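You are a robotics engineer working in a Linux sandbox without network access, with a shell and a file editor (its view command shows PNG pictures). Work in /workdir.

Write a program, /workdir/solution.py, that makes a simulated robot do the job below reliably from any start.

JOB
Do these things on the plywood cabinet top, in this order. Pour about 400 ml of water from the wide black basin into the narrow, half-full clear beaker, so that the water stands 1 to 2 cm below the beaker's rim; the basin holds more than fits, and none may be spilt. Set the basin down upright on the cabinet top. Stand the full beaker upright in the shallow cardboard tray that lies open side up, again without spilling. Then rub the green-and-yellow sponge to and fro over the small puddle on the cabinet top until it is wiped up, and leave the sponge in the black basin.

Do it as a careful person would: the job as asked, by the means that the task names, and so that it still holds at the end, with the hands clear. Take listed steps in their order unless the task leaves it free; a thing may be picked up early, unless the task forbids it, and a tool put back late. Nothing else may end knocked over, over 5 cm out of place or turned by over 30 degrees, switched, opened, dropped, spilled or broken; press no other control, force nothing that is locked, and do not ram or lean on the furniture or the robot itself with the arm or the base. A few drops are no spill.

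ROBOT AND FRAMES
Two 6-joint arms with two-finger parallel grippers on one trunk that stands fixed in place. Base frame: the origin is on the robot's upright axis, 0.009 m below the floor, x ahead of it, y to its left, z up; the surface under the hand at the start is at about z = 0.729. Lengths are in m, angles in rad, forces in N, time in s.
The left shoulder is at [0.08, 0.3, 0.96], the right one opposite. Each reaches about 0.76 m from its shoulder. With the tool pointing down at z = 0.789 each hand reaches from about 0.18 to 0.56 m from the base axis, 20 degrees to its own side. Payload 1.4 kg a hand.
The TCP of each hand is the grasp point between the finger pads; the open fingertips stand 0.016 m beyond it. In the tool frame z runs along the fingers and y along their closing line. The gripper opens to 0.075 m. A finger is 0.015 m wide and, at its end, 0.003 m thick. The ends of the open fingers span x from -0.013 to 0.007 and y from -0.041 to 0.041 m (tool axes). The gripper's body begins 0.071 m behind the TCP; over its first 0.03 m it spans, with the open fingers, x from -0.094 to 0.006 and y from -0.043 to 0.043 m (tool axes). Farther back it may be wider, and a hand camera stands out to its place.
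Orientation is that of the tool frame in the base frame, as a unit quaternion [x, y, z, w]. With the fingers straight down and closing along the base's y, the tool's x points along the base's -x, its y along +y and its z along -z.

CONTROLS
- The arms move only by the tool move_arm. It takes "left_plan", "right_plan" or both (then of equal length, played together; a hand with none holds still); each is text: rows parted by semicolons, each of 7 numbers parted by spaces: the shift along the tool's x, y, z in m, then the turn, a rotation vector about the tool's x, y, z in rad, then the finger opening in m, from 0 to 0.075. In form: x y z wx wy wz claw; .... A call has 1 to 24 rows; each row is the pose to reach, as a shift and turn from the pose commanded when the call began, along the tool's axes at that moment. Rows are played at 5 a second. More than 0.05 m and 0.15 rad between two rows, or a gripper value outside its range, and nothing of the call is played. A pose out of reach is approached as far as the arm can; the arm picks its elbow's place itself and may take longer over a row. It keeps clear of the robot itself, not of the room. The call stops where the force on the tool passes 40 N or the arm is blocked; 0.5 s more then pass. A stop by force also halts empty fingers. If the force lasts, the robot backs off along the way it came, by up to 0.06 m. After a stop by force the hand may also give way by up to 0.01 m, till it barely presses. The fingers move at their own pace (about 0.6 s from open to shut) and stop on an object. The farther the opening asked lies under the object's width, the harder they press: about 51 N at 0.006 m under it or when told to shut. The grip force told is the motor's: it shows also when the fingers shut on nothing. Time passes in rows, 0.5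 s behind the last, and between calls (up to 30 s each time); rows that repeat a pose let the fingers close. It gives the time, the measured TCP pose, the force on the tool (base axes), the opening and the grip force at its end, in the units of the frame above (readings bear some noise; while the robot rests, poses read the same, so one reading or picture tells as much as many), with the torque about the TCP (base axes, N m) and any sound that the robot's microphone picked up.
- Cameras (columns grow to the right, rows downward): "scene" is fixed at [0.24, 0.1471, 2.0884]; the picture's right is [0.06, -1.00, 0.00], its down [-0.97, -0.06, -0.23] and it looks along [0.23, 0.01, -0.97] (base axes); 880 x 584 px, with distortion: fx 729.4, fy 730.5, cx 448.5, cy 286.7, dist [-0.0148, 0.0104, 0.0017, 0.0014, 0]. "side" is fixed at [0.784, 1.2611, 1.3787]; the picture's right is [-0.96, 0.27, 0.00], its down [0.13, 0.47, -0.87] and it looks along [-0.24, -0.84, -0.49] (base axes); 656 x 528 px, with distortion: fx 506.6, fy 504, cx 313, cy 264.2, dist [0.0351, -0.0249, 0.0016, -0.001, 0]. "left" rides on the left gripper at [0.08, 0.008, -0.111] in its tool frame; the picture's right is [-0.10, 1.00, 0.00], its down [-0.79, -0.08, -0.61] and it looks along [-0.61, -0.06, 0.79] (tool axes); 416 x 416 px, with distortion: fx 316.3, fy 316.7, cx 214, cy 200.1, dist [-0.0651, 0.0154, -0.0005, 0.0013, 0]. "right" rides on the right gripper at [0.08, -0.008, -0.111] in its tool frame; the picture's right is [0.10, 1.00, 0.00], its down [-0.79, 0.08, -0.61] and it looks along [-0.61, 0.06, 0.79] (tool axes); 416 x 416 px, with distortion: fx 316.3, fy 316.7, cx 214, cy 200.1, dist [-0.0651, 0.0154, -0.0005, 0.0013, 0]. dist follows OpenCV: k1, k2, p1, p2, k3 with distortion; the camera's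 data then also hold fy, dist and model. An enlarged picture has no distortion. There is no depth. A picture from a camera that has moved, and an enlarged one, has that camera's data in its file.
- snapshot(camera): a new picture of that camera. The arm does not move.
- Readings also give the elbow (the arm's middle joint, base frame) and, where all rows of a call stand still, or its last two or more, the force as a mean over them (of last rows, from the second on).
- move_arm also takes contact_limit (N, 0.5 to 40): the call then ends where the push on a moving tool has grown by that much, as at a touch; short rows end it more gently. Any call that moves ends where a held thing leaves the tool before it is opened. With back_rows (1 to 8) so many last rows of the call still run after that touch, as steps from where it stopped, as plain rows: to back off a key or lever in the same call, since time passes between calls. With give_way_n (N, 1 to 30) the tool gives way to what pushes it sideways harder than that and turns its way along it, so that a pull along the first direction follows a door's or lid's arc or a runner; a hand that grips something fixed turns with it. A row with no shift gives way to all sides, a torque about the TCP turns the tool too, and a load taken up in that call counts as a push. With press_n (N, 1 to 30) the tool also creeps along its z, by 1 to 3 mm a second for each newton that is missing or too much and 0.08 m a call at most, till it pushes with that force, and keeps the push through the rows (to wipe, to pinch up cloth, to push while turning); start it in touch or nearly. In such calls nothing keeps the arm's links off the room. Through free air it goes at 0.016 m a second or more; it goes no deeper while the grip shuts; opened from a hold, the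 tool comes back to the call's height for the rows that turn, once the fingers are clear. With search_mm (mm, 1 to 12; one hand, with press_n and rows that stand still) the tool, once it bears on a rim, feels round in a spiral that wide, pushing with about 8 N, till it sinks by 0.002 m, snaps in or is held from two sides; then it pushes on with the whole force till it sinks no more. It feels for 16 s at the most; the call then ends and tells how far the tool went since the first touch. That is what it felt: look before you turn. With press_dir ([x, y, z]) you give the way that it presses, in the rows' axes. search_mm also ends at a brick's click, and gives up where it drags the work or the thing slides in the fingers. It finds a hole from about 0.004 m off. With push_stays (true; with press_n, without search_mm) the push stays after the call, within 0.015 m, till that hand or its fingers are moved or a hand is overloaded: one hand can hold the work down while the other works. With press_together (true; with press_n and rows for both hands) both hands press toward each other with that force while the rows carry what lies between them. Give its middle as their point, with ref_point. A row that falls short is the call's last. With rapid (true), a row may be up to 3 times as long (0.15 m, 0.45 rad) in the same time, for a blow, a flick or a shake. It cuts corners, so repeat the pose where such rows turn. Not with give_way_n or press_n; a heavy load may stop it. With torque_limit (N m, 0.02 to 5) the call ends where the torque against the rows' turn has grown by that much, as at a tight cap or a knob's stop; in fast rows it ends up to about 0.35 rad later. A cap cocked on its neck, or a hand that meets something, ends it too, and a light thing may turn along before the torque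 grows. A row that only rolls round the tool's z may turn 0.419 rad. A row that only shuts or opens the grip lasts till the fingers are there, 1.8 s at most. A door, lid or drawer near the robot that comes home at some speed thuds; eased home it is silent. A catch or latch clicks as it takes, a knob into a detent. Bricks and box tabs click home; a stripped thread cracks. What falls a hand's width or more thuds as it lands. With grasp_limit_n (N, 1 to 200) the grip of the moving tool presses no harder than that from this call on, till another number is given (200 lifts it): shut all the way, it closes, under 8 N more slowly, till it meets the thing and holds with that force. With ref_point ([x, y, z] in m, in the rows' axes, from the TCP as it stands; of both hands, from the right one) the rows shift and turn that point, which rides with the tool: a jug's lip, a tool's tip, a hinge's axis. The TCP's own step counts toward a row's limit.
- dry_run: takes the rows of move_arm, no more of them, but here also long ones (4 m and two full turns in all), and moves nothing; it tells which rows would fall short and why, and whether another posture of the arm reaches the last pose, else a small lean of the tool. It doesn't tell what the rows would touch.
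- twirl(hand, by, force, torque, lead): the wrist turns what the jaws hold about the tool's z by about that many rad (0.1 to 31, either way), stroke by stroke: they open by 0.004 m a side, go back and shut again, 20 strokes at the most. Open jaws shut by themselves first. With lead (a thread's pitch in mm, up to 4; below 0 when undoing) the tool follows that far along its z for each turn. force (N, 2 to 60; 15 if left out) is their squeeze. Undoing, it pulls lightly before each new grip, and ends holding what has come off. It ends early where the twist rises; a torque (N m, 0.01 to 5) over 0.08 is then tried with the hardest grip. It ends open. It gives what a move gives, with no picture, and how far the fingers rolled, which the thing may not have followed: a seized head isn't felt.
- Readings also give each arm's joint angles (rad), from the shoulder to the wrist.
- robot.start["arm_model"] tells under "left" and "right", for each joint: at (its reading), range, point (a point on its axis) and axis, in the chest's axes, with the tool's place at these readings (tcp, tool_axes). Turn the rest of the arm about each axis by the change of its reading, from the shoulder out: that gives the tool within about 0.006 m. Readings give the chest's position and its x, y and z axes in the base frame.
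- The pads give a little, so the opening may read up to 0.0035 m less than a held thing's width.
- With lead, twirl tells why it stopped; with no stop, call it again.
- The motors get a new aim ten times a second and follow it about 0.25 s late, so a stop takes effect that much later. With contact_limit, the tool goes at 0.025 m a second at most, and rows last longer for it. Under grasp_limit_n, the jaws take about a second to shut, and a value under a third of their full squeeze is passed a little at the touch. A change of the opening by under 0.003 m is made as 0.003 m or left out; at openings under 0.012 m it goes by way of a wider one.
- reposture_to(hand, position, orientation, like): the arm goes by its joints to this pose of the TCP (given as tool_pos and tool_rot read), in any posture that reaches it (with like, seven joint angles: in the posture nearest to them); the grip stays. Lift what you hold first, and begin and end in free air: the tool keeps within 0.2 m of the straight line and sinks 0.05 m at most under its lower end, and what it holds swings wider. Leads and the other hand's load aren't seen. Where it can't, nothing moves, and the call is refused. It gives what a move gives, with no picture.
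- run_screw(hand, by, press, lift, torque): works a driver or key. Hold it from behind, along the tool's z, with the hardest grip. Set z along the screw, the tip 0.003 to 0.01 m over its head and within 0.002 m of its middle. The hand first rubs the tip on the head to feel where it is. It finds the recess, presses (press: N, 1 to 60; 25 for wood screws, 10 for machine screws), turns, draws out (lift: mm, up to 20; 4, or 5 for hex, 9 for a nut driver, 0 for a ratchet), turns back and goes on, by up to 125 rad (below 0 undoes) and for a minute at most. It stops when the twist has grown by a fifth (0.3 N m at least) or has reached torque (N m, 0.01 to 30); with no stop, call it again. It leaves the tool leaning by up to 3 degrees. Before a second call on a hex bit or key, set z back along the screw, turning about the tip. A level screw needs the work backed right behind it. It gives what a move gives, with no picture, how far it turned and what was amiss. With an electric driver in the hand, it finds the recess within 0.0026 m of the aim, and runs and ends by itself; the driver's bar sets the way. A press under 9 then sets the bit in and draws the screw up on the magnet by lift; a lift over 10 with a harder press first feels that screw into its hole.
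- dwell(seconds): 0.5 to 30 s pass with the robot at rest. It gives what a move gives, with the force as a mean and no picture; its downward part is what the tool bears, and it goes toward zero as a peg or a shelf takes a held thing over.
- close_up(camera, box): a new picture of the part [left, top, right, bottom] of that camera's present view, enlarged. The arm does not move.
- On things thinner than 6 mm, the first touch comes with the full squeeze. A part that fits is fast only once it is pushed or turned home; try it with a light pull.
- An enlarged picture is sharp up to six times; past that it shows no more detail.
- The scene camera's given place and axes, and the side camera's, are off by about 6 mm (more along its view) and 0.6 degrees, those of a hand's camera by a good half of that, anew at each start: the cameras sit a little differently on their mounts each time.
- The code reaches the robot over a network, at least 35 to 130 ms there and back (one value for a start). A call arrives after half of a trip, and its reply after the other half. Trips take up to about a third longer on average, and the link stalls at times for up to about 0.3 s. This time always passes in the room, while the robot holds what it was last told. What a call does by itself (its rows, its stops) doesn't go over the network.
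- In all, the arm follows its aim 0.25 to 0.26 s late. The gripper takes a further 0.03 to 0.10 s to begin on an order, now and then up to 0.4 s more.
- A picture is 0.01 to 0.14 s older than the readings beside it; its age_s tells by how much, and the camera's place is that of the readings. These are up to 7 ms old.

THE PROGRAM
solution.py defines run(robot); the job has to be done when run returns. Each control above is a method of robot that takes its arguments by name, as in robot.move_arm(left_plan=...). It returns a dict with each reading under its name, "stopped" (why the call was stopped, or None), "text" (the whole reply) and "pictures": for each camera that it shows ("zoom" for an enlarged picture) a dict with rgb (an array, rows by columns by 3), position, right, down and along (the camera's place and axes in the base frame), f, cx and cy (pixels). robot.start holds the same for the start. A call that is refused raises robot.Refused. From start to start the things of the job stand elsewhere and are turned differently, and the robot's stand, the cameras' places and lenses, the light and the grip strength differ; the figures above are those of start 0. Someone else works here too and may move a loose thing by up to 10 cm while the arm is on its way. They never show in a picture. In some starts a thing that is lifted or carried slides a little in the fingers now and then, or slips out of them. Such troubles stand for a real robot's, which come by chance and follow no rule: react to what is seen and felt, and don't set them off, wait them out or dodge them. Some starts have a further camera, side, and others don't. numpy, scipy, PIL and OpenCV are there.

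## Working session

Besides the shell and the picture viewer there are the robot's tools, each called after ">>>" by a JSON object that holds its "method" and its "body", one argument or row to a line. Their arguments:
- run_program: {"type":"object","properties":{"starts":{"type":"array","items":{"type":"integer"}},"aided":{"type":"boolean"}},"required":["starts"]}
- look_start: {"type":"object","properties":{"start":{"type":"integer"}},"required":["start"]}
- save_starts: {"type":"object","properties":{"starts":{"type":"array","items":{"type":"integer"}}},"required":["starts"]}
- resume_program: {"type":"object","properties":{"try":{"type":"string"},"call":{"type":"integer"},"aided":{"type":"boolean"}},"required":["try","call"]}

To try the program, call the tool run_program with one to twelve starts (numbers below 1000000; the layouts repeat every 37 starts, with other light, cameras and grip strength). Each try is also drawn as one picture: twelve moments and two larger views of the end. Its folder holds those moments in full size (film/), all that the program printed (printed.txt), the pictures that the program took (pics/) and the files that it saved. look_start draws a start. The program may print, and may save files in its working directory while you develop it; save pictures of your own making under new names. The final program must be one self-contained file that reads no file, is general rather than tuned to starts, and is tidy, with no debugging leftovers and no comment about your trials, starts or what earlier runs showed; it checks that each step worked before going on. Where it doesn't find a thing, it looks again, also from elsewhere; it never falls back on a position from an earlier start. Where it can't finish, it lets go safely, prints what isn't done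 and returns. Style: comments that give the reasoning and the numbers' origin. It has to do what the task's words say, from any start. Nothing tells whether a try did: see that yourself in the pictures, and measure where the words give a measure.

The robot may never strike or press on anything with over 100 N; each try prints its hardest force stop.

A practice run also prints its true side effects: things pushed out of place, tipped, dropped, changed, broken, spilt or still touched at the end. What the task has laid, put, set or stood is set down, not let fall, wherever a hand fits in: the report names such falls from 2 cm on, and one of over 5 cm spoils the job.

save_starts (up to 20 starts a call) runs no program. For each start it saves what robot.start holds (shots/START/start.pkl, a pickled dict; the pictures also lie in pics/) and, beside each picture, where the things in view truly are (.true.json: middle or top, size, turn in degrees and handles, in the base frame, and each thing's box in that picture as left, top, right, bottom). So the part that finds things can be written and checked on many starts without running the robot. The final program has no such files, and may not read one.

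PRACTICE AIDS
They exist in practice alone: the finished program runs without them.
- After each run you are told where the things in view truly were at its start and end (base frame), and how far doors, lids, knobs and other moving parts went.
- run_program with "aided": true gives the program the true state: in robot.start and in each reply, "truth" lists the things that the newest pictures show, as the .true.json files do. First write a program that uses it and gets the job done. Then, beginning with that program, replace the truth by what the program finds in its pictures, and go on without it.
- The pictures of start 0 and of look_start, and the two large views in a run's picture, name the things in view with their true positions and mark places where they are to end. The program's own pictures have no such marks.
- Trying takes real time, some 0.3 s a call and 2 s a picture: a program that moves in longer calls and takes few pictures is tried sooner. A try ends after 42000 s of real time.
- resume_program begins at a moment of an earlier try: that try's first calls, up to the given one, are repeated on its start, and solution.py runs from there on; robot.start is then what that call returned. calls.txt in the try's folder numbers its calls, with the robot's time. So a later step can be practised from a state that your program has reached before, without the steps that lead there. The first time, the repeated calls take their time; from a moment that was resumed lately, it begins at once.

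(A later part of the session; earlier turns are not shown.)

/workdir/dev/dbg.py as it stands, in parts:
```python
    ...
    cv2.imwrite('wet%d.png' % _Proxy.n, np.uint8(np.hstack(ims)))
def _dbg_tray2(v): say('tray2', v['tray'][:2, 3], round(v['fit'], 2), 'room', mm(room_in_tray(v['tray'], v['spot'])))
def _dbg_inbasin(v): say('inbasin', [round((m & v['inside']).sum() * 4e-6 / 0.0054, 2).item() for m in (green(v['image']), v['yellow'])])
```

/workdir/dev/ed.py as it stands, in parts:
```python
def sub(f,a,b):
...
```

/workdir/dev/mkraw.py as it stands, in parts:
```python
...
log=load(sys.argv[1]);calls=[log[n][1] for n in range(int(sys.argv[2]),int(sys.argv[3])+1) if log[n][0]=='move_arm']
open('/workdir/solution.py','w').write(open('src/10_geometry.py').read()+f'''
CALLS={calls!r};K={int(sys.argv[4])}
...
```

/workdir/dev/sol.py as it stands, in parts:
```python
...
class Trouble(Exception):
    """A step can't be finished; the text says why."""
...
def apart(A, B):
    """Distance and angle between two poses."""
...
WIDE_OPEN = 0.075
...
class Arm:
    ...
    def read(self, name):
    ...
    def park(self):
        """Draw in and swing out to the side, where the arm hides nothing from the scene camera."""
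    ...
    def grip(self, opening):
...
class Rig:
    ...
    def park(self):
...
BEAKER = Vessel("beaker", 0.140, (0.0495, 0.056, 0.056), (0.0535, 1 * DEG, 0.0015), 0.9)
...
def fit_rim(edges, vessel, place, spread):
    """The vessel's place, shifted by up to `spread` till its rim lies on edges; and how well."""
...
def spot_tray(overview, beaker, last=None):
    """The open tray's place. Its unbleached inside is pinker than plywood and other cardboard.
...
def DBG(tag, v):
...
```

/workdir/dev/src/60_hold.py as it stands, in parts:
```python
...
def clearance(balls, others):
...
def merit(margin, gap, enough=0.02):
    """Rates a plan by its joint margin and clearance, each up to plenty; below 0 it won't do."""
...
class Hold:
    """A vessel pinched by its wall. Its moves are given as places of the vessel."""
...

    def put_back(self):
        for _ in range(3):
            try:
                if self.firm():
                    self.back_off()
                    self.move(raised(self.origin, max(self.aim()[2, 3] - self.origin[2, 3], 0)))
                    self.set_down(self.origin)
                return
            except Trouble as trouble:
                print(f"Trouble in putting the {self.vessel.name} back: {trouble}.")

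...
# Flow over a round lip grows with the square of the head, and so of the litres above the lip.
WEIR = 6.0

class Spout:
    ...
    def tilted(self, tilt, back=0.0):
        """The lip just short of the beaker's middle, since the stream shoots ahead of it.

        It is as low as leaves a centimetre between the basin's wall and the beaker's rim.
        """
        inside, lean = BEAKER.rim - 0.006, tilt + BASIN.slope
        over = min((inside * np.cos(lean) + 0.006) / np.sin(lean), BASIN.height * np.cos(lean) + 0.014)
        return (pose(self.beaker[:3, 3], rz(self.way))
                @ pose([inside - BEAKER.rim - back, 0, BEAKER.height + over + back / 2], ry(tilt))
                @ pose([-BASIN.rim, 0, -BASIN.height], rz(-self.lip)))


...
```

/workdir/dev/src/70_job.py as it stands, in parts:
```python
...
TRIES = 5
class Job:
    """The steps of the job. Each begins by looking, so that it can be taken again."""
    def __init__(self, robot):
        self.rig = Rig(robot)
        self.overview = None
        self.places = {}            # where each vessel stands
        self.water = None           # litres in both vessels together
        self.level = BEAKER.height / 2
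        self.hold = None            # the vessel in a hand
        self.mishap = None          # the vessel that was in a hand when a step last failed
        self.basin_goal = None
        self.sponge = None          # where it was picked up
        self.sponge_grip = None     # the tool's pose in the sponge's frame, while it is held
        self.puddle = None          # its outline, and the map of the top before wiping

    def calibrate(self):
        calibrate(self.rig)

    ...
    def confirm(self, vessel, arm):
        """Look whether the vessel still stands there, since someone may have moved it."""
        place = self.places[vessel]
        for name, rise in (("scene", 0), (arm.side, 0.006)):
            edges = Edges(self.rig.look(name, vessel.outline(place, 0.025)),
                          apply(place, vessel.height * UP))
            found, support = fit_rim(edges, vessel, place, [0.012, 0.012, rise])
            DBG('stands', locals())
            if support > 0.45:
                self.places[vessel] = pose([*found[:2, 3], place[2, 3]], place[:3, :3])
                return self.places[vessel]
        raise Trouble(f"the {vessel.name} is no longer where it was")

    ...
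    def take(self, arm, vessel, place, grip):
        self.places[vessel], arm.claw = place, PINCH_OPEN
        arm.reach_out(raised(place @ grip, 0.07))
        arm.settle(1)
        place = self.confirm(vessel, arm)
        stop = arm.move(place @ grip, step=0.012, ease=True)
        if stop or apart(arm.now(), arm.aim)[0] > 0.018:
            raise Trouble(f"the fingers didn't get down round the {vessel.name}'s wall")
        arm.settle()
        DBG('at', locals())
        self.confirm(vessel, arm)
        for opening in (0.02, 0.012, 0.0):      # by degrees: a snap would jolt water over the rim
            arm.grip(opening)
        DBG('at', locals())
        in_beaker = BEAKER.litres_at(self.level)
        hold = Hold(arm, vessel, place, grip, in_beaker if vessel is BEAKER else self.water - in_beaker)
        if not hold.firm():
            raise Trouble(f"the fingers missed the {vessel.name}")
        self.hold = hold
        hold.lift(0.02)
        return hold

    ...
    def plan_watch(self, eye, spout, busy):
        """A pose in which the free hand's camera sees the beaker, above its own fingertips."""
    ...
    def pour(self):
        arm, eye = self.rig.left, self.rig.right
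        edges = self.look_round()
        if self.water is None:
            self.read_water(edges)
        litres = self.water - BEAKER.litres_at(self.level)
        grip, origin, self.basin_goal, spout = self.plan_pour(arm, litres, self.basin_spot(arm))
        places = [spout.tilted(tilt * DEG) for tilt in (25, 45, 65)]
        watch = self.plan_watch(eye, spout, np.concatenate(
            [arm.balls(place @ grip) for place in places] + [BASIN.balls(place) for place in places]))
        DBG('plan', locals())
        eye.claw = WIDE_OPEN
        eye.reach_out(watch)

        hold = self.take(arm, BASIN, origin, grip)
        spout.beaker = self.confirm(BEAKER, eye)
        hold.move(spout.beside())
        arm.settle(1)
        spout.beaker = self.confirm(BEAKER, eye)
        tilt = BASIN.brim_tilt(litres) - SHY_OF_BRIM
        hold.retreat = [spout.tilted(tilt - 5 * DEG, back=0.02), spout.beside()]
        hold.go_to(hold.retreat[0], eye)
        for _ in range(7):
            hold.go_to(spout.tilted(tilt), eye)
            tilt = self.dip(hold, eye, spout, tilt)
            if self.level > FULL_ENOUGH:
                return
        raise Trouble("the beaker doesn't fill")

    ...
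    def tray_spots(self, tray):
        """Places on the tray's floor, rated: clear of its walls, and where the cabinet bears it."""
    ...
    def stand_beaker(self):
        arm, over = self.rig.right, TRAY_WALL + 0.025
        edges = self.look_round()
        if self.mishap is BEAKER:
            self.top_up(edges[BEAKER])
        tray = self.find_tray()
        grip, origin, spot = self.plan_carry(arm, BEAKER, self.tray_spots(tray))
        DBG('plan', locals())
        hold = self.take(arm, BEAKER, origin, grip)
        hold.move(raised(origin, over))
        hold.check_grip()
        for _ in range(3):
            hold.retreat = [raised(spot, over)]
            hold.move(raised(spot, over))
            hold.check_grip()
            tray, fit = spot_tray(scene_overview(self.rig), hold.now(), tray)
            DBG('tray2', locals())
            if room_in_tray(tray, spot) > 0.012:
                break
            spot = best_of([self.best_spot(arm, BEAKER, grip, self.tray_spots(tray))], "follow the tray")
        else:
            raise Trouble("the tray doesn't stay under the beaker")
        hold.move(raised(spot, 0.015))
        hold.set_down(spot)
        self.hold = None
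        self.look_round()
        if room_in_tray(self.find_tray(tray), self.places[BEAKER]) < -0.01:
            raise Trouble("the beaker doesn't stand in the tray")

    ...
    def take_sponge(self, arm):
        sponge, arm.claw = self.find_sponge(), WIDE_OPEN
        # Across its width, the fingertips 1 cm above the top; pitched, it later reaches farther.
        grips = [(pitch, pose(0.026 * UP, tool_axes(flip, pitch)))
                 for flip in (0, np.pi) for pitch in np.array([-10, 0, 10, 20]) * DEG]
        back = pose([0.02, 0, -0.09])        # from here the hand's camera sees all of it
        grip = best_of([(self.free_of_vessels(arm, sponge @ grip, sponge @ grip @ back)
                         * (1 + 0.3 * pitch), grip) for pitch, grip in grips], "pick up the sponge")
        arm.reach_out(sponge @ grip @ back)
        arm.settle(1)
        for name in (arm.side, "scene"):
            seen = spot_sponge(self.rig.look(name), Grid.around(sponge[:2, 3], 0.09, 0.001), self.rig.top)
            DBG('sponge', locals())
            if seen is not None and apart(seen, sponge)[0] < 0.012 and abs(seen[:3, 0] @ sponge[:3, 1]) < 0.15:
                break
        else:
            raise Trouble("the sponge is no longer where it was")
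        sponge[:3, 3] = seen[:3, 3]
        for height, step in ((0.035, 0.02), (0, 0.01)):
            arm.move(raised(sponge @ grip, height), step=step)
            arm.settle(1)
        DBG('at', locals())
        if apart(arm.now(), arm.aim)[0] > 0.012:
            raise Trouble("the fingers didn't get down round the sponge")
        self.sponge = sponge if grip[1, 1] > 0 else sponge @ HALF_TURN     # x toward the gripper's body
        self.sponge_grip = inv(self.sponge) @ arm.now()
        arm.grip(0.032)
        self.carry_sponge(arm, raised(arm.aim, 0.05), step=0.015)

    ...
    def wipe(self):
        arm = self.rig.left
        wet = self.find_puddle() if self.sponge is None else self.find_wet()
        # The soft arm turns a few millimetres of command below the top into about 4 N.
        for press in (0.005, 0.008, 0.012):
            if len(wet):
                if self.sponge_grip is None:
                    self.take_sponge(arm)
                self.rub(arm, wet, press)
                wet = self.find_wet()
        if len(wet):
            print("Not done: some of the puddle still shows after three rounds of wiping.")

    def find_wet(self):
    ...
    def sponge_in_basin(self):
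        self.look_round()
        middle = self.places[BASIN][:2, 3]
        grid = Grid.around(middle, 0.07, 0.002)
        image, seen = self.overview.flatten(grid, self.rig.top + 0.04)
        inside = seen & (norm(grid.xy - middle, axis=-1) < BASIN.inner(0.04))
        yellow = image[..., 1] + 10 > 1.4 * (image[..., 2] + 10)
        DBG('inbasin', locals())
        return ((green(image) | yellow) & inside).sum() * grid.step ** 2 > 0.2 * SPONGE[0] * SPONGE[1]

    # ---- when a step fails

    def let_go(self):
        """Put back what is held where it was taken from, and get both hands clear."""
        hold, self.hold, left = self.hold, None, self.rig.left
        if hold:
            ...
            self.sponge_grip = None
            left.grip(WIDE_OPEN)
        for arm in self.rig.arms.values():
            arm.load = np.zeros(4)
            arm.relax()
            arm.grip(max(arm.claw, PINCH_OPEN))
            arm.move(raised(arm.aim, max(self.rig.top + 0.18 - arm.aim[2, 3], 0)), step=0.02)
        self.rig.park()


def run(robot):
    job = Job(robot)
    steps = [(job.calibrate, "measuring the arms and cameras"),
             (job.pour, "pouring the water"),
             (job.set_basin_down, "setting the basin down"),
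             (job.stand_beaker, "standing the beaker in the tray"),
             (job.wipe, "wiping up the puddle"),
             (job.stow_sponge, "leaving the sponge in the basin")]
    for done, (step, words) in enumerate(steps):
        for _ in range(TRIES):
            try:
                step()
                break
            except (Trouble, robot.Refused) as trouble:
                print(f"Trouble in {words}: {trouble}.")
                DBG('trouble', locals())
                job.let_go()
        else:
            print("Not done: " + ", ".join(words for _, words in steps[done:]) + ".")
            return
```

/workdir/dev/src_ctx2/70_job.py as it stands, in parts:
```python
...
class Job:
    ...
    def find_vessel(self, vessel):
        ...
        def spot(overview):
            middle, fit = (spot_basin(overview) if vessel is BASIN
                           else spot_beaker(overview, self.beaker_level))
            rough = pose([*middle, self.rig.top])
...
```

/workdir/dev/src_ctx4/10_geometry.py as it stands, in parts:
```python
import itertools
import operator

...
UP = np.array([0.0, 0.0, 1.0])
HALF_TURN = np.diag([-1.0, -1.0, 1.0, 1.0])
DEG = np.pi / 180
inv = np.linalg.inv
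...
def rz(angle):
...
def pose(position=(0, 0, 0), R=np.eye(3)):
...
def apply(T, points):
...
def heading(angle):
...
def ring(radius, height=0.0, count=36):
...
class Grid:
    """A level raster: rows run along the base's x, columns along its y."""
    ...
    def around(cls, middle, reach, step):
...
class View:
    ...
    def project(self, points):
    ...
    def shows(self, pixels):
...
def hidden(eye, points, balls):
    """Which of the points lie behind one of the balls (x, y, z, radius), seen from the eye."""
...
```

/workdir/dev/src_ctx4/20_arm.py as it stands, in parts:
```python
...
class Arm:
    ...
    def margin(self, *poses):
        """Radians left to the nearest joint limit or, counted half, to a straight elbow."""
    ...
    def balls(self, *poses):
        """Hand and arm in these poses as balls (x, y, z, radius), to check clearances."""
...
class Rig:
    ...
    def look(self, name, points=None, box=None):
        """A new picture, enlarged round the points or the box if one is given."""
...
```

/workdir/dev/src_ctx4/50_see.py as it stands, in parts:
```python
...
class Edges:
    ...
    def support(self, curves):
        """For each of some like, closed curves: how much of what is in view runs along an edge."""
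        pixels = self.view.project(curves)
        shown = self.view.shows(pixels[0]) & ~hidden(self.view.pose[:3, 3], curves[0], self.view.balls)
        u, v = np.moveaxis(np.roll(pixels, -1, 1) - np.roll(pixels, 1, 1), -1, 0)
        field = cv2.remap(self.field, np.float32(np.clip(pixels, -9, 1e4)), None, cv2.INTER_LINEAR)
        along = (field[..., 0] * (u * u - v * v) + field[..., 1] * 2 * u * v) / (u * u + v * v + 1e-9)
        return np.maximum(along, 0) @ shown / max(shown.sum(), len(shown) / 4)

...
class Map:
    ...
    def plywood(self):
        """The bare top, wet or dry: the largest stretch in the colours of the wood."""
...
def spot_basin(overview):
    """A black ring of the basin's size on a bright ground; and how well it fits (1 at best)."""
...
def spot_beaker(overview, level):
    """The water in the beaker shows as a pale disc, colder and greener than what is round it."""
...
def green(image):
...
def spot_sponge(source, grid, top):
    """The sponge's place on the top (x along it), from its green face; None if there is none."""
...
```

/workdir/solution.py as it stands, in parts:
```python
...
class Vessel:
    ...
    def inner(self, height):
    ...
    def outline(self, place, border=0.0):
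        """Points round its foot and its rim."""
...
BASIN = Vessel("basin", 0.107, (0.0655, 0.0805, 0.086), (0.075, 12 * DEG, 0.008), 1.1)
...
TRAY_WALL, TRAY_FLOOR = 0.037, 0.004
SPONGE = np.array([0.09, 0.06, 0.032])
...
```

```bash
cd /workdir/dev; python3 sum.py 021 | cut -c1-150; for s in 29 30 31; do echo == $s; grep -E "FAKE|stands|TROUBLE|tray|level .*right|\] level|stow|plan p" ../runs/021_start$s/say.txt | cut -c1-130 | sed 's/  */ /g'; done
```

```text
29 dips 259/237 181/200 L 127.3 128.3 best 0.78 1.06 0.98 0.98 0.98 1.1 1.1 1.0 0.42 1.1 0.49 down 3.3/1.7 1.3/2.4 -0.2/2.8 wet 0.0 pud ('0.68', '0.18
30 dips 262/262 160/164 L 125.5 124.3 best 0.78 1.08 0.77 1.06 0.78 1.05 0.98 1.1 1.1 1.0 0.54 1.1 0.55 down -0./2.3 8.2/6.5 0.3/1.3 wet 0.0 pud ('0.9
31 dips 255/229 183/179 L 124.5 125.8 best 0.77 1.05 0.77 1.05 0.78 1.05 0.98 0.98 1.0 1.1 1.1 1.0 0.44 down 2.4/2.7 3.7/2.7 -0.1/2.4 wet 0.0 pud ('0.
== 29
[40 61s] FAKE [-0.0211 -0.0057 0. ]
[40 61s] plan pitch 40 yaws [-14, -13] spot [0.616 0.18 ] [-118, -90]
[46 80s] stands basin scene 0.51 [17.8 11.4 0. ]
[50 84s] stands basin scene 0.92 [ 3.1 -5.7 0. ]
[56 92s] stands beaker scene 0.72 [ 0. -0. 0.]
[59 96s] stands beaker scene 0.72 [0. 0. 0.]
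[70 107s] level right 74.0 0.69 0.67 [-0.1 -2.5 6.9]
[73 114s] level right 103.5 0.7 0.73 [ 0.1 -2.5 6.8]
[79 118s] level right 103.5 0.71 0.73 [ 0.1 -2.5 6.8]
[82 126s] level right 127.3 0.7 0.75 [ 0. -2.5 6.8]
[109 161s] tray [ 0.484 -0.288] 0.7 [-3. -3.]
[109 161s] FAKE [-0. 0.0164 0. ]
[109 161s] plan pitch 30 yaws [36, 8] spot [ 0.5511 -0.2431] False
[113 171s] stands beaker scene 0.5 [ 3.1 -14.7 0. ]
[117 176s] stands beaker scene 0.73 [-3.3 -1.3 0. ]
[128 189s] tray2 [ 0.484 -0.288] 0.43 room 24.5
[143 206s] tray [ 0.484 -0.288] 0.55 [-3. -3.]
[143 206s] FAKE [-0.0612 0.07 0. ]
[143 206s] TROUBLE the beaker doesn't stand in the tray
[153 211s] tray [ 0.484 -0.288] 0.55 [-3. -3.]
[153 211s] plan pitch 30 yaws [8, 8] spot [ 0.5511 -0.2431] False
[157 220s] stands beaker scene 0.67 [0.3 0.7 0. ]
[161 225s] stands beaker scene 0.74 [-0.1 -0. 0. ]
[166 232s] TROUBLE the beaker has slipped out of the fingers
[178 241s] tray [ 0.484 -0.288] 0.55 [-3. -3.]
[178 241s] plan pitch 30 yaws [7, 8] spot [ 0.5511 -0.2431] False
[182 250s] stands beaker scene 0.69 [0.2 0.8 0. ]
[186 254s] stands beaker scene 0.75 [-0. 0.2 0. ]
[197 265s] tray2 [ 0.484 -0.288] 0.43 room 24.5
[212 281s] tray [ 0.484 -0.288] 0.55 [-3. -3.]
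[212 281s] FAKE [-0.0755 0.019 0. ]
[217 291s] TROUBLE the sponge is no longer where it was
[249 343s] FAKE [ 0.0381 -0.0254 0. ]
[253 353s] stands basin scene 0.23 [ 5.4 -8. 0. ]
[254 353s] stands basin left 0.22 [19.4 -9.1 4. ]
[254 353s] TROUBLE the basin is no longer where it was
[284 395s] stands basin scene 0.95 [-0.1 0. 0. ]
[285 398s] stow h 39.5 pitch 30 lag [ 1.7 -1. 1.8] [-0.2 -0.3 0.1] o 0.033 F [-1. -1.1 1.7]
== 30
[40 63s] FAKE [-0.0995 -0.0033 0. ]
[40 63s] plan pitch 40 yaws [-8, -6] spot [0.598 0.246] [-92, -90]
[46 82s] stands basin scene 0.17 [11. 1. 0.]
[47 82s] stands basin left 0.35 [10.3 -4.8 6.2]
[47 82s] TROUBLE the basin is no longer where it was
[61 98s] FAKE [-0.0282 -0.0501 0. ]
[61 98s] plan pitch 40 yaws [-6, -6] spot [0.598 0.246] [-118, -90]
[67 114s] stands basin scene 0.75 [ 0.1 -0.5 0. ]
[71 118s] stands basin scene 0.77 [-0. -0.1 0. ]
[77 126s] stands beaker scene 0.23 [-17.1 -34.7 0. ]
[78 126s] stands beaker right 0.25 [ -0. -14.1 -0.8]
[78 126s] TROUBLE the beaker is no longer where it was
[100 154s] plan pitch 40 yaws [-6, -6] spot [0.6 0.246] [-122, -105]
[106 171s] stands basin scene 0.73 [ 0.1 -0.5 0. ]
[110 176s] stands basin scene 0.76 [ 0.1 -0.1 0. ]
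[116 184s] stands beaker scene 0.59 [-0.1 0.2 0. ]
[119 187s] stands beaker scene 0.62 [ 0.1 -0. 0. ]
[133 201s] level right 73.5 0.67 0.51 [ 2.1 -1.7 7.8]
[136 209s] level right 106.0 0.67 0.64 [ 2. -1.7 7.9]
[142 213s] level right 106.0 0.68 0.64 [ 2.1 -1.6 7.8]
[145 220s] level right 125.5 0.69 0.68 [ 2.2 -1.6 7.7]
[172 259s] tray [ 0.612 -0.24 ] 0.77 [ 1. -3.]
[172 259s] FAKE [-0.0101 -0.0366 0. ]
[172 259s] plan pitch 30 yaws [37, 7] spot [ 0.612 -0.24 ] False
[176 269s] stands beaker scene 0.61 [10.1 37.5 0. ]
[180 274s] stands beaker scene 0.65 [0.1 0.4 0. ]
[191 288s] tray2 [ 0.612 -0.24 ] 0.48 room 56.5
[206 306s] tray [ 0.612 -0.24 ] 0.65 [ 1. -3.]
[206 306s] FAKE [-0.0678 0.0622 0. ]
[206 306s] FAKE [ 0.0288 -0.0109 0. ]
[211 315s] TROUBLE the sponge is no longer where it was
[244 370s] FAKE [0.0087 0.0443 0. ]
[248 378s] stands basin scene 0.24 [-1.6 -9. 0. ]
[249 378s] stands basin left 0.32 [-9.7 -9.6 -1.3]
[249 378s] TROUBLE the basin is no longer where it was
[279 418s] stands basin scene 0.76 [ 0.8 -0.6 0. ]
[280 422s] stow h 37.6 pitch 25 lag [ 1.9 -0.4 1.8] [-0.1 -0.5 0.1] o 0.0318 F [0.3 0. 1.1]
== 31
[40 62s] FAKE [0.0279 0.0344 0. ]
[40 62s] plan pitch 40 yaws [-12, -16] spot [0.622 0.138] [-130, -105]
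[46 82s] stands basin scene 0.28 [ -3.1 -12. 0. ]
[47 82s] stands basin left 0.32 [ 0.8 -16.2 3.6]
[47 82s] TROUBLE the basin is no longer where it was
[61 97s] FAKE [ 0.0164 -0.0746 0. ]
[61 97s] plan pitch 40 yaws [-16, -16] spot [0.622 0.138] [-125, -105]
[67 113s] stands basin scene 0.89 [-0. -0.2 0. ]
[71 118s] stands basin scene 0.89 [-0.1 0. 0. ]
[77 125s] stands beaker scene 0.27 [-13.2 -2.1 0. ]
[78 125s] stands beaker right 0.22 [ 4.9 1.2 -7.3]
[78 125s] TROUBLE the beaker is no longer where it was
[100 153s] plan pitch 40 yaws [-16, -16] spot [0.628 0.136] [-130, -105]
[106 169s] stands basin scene 0.89 [ 0. -0.2 0. ]
[110 174s] stands basin scene 0.89 [-0. 0. 0.]
[116 181s] stands beaker scene 0.74 [-0.1 0.1 0. ]
[119 185s] stands beaker scene 0.79 [0. 0. 0.]
[130 196s] level right 74.8 0.75 0.72 [ 0.3 -3.9 5.6]
[133 204s] level right 103.3 0.72 0.62 [ 0.3 -4. 5.6]
[139 208s] level right 103.3 0.72 0.61 [ 0.3 -3.8 5.5]
[142 215s] level right 124.5 0.72 0.64 [ 0.4 -3.8 5.4]
[166 249s] tray [ 0.416 -0.3 ] 0.77 [-4. 1.]
[166 249s] FAKE [ 0.0081 -0.046 0. ]
[166 249s] plan pitch 30 yaws [29, 3] spot [ 0.4944 -0.2807] False
[170 259s] stands beaker scene 0.23 [-3.3 -4.7 0. ]
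[171 259s] stands beaker right 0.28 [10.4 6.7 13.8]
[171 259s] TROUBLE the beaker is no longer where it was
[183 268s] tray [ 0.416 -0.3 ] 0.77 [-4. 1.]
[183 268s] FAKE [0.0675 0.0272 0. ]
[183 268s] plan pitch 30 yaws [34, 3] spot [ 0.5392 -0.2806] False
[187 278s] stands beaker scene 0.72 [-0. 0.4 0. ]
[191 282s] stands beaker scene 0.75 [-0.2 -0. 0. ]
[202 296s] tray2 [ 0.416 -0.3 ] 0.47 room -18.8
[202 296s] best follow the tray 1.0
[207 300s] tray2 [ 0.416 -0.3 ] 0.5 room 25.5
[222 317s] tray [ 0.416 -0.3 ] 0.62 [-4. 1.]
[222 317s] FAKE [ 0.0247 -0.0137 0. ]
[227 325s] TROUBLE the sponge is no longer where it was
[264 387s] FAKE [0.0262 0.0035 0. ]
[268 396s] stands basin scene 0.25 [3.6 0.7 0. ]
[269 396s] stands basin left 0.46 [-19.2 -10.6 -5.9]
[270 400s] stow h 54.3 pitch 40 lag [-1.8 5.7 -0.3] [0.3 0.1 0. ] o 0.0333 F [1.7 0.5 1.4]
```

```bash
cd /workdir/dev; cat > p.py <<'E'
from ed import sub
f='src/70_job.py'
sub('src/60_hold.py',"WEIR = 6.0","WEIR = 6.5")
sub(f,'''            found, support = fit_rim(edges, vessel, place, [0.012, 0.012, rise])
            DBG('stands', locals())
            if support > 0.45:
''','''            found = place
            for _ in range(2):      # a rim just beyond the first search fits only in part
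                found, support = fit_rim(edges, vessel, found, [0.012, 0.012, rise])
            DBG('stands', locals())
            if support > 0.45 and apart(found, place)[0] < 0.02:        # the plans' clearance
''')
sub(f,'''        self.confirm(vessel, arm)
        for opening''','''        if apart(self.confirm(vessel, arm), place)[0] > 0.01:
            raise Trouble(f"the {vessel.name} has been moved from under the fingers")
        for opening''')
sub(f,"tray, fit = spot_tray(scene_overview","tray, _ = spot_tray(scene_overview")
sub('dbg.py',"v['tray'][:2, 3], round(v['fit'], 2)","v['tray'][:2, 3], round(v['_'], 2)")
s=open(f).read()
s=s[:s.index('def run(robot)')]+'''def run(robot):
    job = Job(robot)
    steps = [(job.calibrate, "measuring the arms and cameras"),
             (job.pour, "pouring the water"),
             (job.set_basin_down, "setting the basin down"),
             (job.stand_beaker, "standing the beaker in the tray"),
             (job.wipe, "wiping up the puddle"),
             (job.stow_sponge, "leaving the sponge in the basin")]

    def works(step, words):
        try:
            step()
            return True
        # The last three come of a picture that shows nothing to work on.
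        except (Trouble, robot.Refused, ValueError, IndexError, cv2.error) as trouble:
            print(f"Trouble in {words}: {trouble}.")
            DBG('trouble', locals())
            return False

    for done, step in enumerate(steps):
        for _ in range(TRIES):
            if works(*step):
                break
            works(job.put_back, "putting back what is held")
            works(job.clear_hands, "getting the hands clear")
        else:
            job.not_done += [words for _, words in steps[done:]]
            break
    if not 0.01 <= BEAKER.height - job.level <= 0.02:
        job.not_done.append("bringing the water to 1 to 2 cm below the rim")
    print(f"Not done: {', '.join(job.not_done)}." if job.not_done else "All steps are done.")
'''
open(f,'w').write(s)
sub(f,'''    def let_go(self):
        """Put back what is held where it was taken from, and get both hands clear."""
''','''    def put_back(self):
        """Set down what is held where it was taken from."""
''')
sub(f,'''            left.grip(WIDE_OPEN)
        for arm in''','''            left.grip(WIDE_OPEN)

    def clear_hands(self):
        """Open, rise over the vessels' rims, and park."""
        for arm in''')
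sub(f,'''            print("Not done: some of the puddle still shows after three rounds of wiping.")
''','''            self.not_done.append("wiping up the last of the puddle")
''')
sub(f,'''before wiping

''','''before wiping
        self.not_done = []

''')
E
python3 p.py; ./mk.sh; grep -n '.\{101,\}' src/*.py | cut -d/ -f2; python3 -m pyflakes --version; python3 -m pycodestyle --version
```

```text
10_geometry.py:159:        for ball in self.balls[apply(inv(self.pose), self.balls[:, :3])[:, 2] > 2 * self.balls[:, 3]]:
20_arm.py:110:            links = np.r_[np.linspace(points[1], points[2], 4), np.linspace(points[2], points[3], 5),
30_calib.py:72:    flat = np.array([[grid.step, 0, grid.low[0]], [0, grid.step, grid.low[1]], [0, 0, z], [0, 0, 1]])
30_calib.py:110:        patch = cv2.resize(gray[v:v + 80, u:u + 80], None, fx=4, fy=4, interpolation=cv2.INTER_CUBIC)
50_see.py:21:        shown = self.view.shows(pixels[0]) & ~hidden(self.view.pose[:3, 3], curves[0], self.view.balls)
50_see.py:24:        along = (field[..., 0] * (u * u - v * v) + field[..., 1] * 2 * u * v) 
50_see.py:54:    support = edges.support(apply(place, [ring(BEAKER.inner(level), level, 72) for level in levels]))
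50_see.py:79:        T[:, :3, :3], T[:, 1:3, 3] = Rotation.from_rotvec(changes[:, :3]).as_matrix(), changes[:, 3:]
60_hold.py:91:        views = [self.arm.rig.look(name, self.vessel.outline(expected, 0.03)) for name in ("scene", eye.side)]
60_hold.py:157:        return pose(self.beaker[:3, 3] - 0.19 * heading(self.way) + 0.09 * UP, rz(self.way - self.lip))
60_hold.py:165:        over = min((inside * np.cos(lean) + 0.006) 
70_job.py:54:            middle, fit = spot_basin(overview) if vessel is BASIN else spot_beaker(overview, self.level)
70_job.py:94:        """Its outline. No one can move a puddle, so if spilt water blurs it, the last sight holds."""
70_job.py:145:        hold = Hold(arm, vessel, place, grip, in_beaker if vessel is BEAKER else self.water - in_beaker)
70_job.py:164:        """Bare wood near the basin's place, clear of the later work, where a hand reaches into it."""
70_job.py:206:                np.array([-70, -50, -30, 0, 30, 50, 70]) * DEG, np.arange(-90, 91, 15) * DEG, (0.36, 0.42)):
70_job.py:211:            gap = min(clearance(balls, busy), (balls[:, 2] - balls[:, 3]).min() - self.rig.top - TRAY_WALL)
70_job.py:240:            [arm.balls(place @ grip) for place in places] + [BASIN.balls(place) for place in places]))
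70_job.py:335:            spot = best_of([self.best_spot(arm, BEAKER, grip, self.tray_spots(tray))], "follow the tray")
70_job.py:349:        return merit(arm.margin(*tools), min(vessel.gap(place, balls) for vessel, place in self.places.items()))
70_job.py:352:        """Squeezed to half its width the sponge pushes back with about 10 N; that shows it is held."""
70_job.py:374:            seen = spot_sponge(self.rig.look(name), Grid.around(sponge[:2, 3], 0.09, 0.001), self.rig.top)
70_job.py:376:            if seen is not None and apart(seen, sponge)[0] < 0.012 and abs(seen[:3, 0] @ sponge[:3, 1]) < 0.15:
70_job.py:387:        self.sponge = sponge if grip[1, 1] > 0 else sponge @ HALF_TURN     # x toward the gripper's body
70_job.py:473:        return ((green(image) | yellow) & inside).sum() * grid.step ** 2 > 0.2 * SPONGE[0] * SPONGE[1]
python3.13: No module named pyflakes
python3.13: No module named pycodestyle
```

```bash
cd /workdir/dev; cat > p.py <<'E'
from ed import sub
f='src/10_geometry.py'
sub(f,'''        for ball in self.balls[apply(inv(self.pose), self.balls[:, :3])[:, 2] > 2 * self.balls[:, 3]]:
''','''        depths = apply(inv(self.pose), self.balls[:, :3])[:, 2]
        for ball in self.balls[depths > 2 * self.balls[:, 3]]:
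''')
sub(f,'''import itertools
''','''"""Fill the beaker from the basin, stand it in the tray, wipe up the puddle, stow the sponge.

The arms and cameras are first calibrated on the grain of the plywood. The left hand then pinches
the basin's wall and pours in measured dips, while the right hand's camera reads the water line.
The right hand carries the beaker, and the left wipes till the puddle no longer shows.

Poses are 4 x 4 matrices in the base frame; lengths are in m, angles in rad, volumes in litres.
"""
import itertools
''')
f='src/20_arm.py'
sub(f,'''np.linspace(points[1], points[2], 4), np.linspace(points[2], points[3], 5),
                          [points''','''np.linspace(points[1], points[2], 4),
                          np.linspace(points[2], points[3], 5), [points''')
f='src/30_calib.py'
sub(f,"[0, grid.step, grid.low[1]], [0, 0, z], [0, 0, 1]])","[0, grid.step, grid.low[1]],\n                     [0, 0, z], [0, 0, 1]])")
sub(f,"None, fx=4, fy=4, interpolation","(320, 320), interpolation")
f='src/50_see.py'
sub(f,'''        pixels = self.view.project(curves)
        shown = self.view.shows(pixels[0]) & ~hidden(self.view.pose[:3, 3], curves[0], self.view.balls)
''','''        view = self.view
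        pixels = view.project(curves)
        shown = view.shows(pixels[0]) & ~hidden(view.pose[:3, 3], curves[0], view.balls)
''')
sub(f,'''        along = (field[..., 0] * (u * u - v * v) + field[..., 1] * 2 * u * v) / (u * u + v * v + 1e-9)
''','''        along = ((field[..., 0] * (u * u - v * v) + field[..., 1] * 2 * u * v)
                 / (u * u + v * v + 1e-9))
''')
sub(f,'''    support = edges.support(apply(place, [ring(BEAKER.inner(level), level, 72) for level in levels]))
''','''    lines = [ring(BEAKER.inner(level), level, 72) for level in levels]
    support = edges.support(apply(place, lines))
''')
sub(f,'''        T[:, :3, :3], T[:, 1:3, 3] = Rotation.from_rotvec(changes[:, :3]).as_matrix(), changes[:, 3:]
''','''        T[:, :3, :3] = Rotation.from_rotvec(changes[:, :3]).as_matrix()
        T[:, 1:3, 3] = changes[:, 3:]
''')
f='src/60_hold.py'
sub(f,'''        views = [self.arm.rig.look(name, self.vessel.outline(expected, 0.03)) for name in ("scene", eye.side)]
''','''        views = [self.arm.rig.look(name, self.vessel.outline(expected, 0.03))
                 for name in ("scene", eye.side)]
''')
sub(f,'''        return pose(self.beaker[:3, 3] - 0.19 * heading(self.way) + 0.09 * UP, rz(self.way - self.lip))
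''','''        return pose(self.beaker[:3, 3] - 0.19 * heading(self.way) + 0.09 * UP,
                    rz(self.way - self.lip))
''')
sub(f,"/ np.sin(lean), BASIN.height","/ np.sin(lean),\n                   BASIN.height")
f='src/70_job.py'
sub(f,"spot_basin(overview) if vessel is BASIN else spot_beaker(overview, self.level)","(spot_basin(overview) if vessel is BASIN\n                           else spot_beaker(overview, self.level))")
sub(f,"Its outline. No one can move a puddle, so if spilt water blurs it, the last sight holds.","Its outline. A puddle stays put, so if spilt water blurs it, the last sight holds.")
sub(f,'''        hold = Hold(arm, vessel, place, grip, in_beaker if vessel is BEAKER else self.water - in_beaker)
''','''        litres = in_beaker if vessel is BEAKER else self.water - in_beaker
        hold = Hold(arm, vessel, place, grip, litres)
''')
sub(f,"Bare wood near the basin's place, clear of the later work, where a hand reaches into it.","Bare wood near the basin's place, clear of the later work, where a hand reaches in.")
sub(f,'''                np.array([-70, -50, -30, 0, 30, 50, 70]) * DEG, np.arange(-90, 91, 15) * DEG, (0.36, 0.42)):
''','''                np.array([-70, -50, -30, 0, 30, 50, 70]) * DEG, np.arange(-90, 91, 15) * DEG,
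                (0.36, 0.42)):
''')
sub(f,'''            gap = min(clearance(balls, busy), (balls[:, 2] - balls[:, 3]).min() - self.rig.top - TRAY_WALL)
''','''            height = (balls[:, 2] - balls[:, 3]).min() - self.rig.top
            gap = min(clearance(balls, busy), height - TRAY_WALL)
''')
sub(f,'''        places = [spout.tilted(tilt * DEG) for tilt in (25, 45, 65)]
        watch = self.plan_watch(eye, spout, np.concatenate(
            [arm.balls(place @ grip) for place in places] + [BASIN.balls(place) for place in places]))
''','''        places = [spout.tilted(tilt * DEG) for tilt in (25, 45, 65)]
        busy = [np.r_[arm.balls(place @ grip), BASIN.balls(place)] for place in places]
        watch = self.plan_watch(eye, spout, np.concatenate(busy))
''')
sub(f,'''self.tray_spots(tray))], "follow the tray")''','''self.tray_spots(tray))],
                           "follow the tray")''')
sub(f,'''        return merit(arm.margin(*tools), min(vessel.gap(place, balls) for vessel, place in self.places.items()))
''','''        gap = min(vessel.gap(place, balls) for vessel, place in self.places.items())
        return merit(arm.margin(*tools), gap)
''')
sub(f,"Squeezed to half its width the sponge pushes back with about 10 N; that shows it is held.","Squeezed to half its width the sponge pushes back with 10 N; that shows it is held.")
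sub(f,'''        for name in (arm.side, "scene"):
            seen = spot_sponge(self.rig.look(name), Grid.around(sponge[:2, 3], 0.09, 0.001), self.rig.top)
''','''        grid = Grid.around(sponge[:2, 3], 0.09, 0.001)
        for name in (arm.side, "scene"):
            seen = spot_sponge(self.rig.look(name), grid, self.rig.top)
''')
sub(f,'''            if seen is not None and apart(seen, sponge)[0] < 0.012 and abs(seen[:3, 0] @ sponge[:3, 1]) < 0.15:
''','''            if (seen is not None and apart(seen, sponge)[0] < 0.012
                    and abs(seen[:3, 0] @ sponge[:3, 1]) < 0.15):
''')
sub(f,'''        self.sponge = sponge if grip[1, 1] > 0 else sponge @ HALF_TURN     # x toward the gripper's body
''','''        # The sponge's frame is taken with x toward the gripper's body.
        self.sponge = sponge if grip[1, 1] > 0 else sponge @ HALF_TURN
''')
sub(f,'''        return ((green(image) | yellow) & inside).sum() * grid.step ** 2 > 0.2 * SPONGE[0] * SPONGE[1]
''','''        area = ((green(image) | yellow) & inside).sum() * grid.step ** 2
        return area > 0.2 * SPONGE[0] * SPONGE[1]       # the near wall and the water hide the rest
''')
E
python3 p.py; ./mk.sh; grep -c '.\{101,\}' src/*.py
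cat > final.py <<'E'
import glob,re,ast
s='\n\n\n'.join(open(f).read().strip('\n') for f in sorted(glob.glob('/workdir/dev/src/*.py')))+'\n'
s=re.sub(r'^ *DBG\(.*\n','',s,flags=re.M)
t=ast.parse(s)
open('/workdir/solution.py','w').write(s)
names=re.findall(r'[A-Za-z_]\w*',re.sub(r'""".*?"""|#.*?\n','',s,flags=re.S))
from collections import Counter
c=Counter(names)
defs=[n.name for n in ast.walk(t) if isinstance(n,(ast.FunctionDef,ast.ClassDef))]+[n.id for n in ast.walk(t) if isinstance(n,ast.Name) and isinstance(n.ctx,ast.Store)]
print('unused',[d for d in set(defs) if c[d]<2], s.count('\n'),'lines')
for fn in ast.walk(t):
    if isinstance(fn,ast.FunctionDef):
        st={n.id for n in ast.walk(fn) if isinstance(n,ast.Name) and isinstance(n.ctx,ast.Store)}|{a.arg for a in fn.args.args}
        ld={n.id for n in ast.walk(fn) if isinstance(n,ast.Name) and isinstance(n.ctx,ast.Load)}
        if st-ld-{'_','self'}: print(fn.name,st-ld)
E
python3 final.py; grep -n -i "start [0-9]\|trial\|DBG\|truth\|open(" ../solution.py; ./mk.sh
```

```text
src/10_geometry.py:0
src/20_arm.py:0
src/30_calib.py:0
src/40_vessel.py:0
src/50_see.py:0
src/60_hold.py:0
src/70_job.py:0
unused ['run'] 1696 lines
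```

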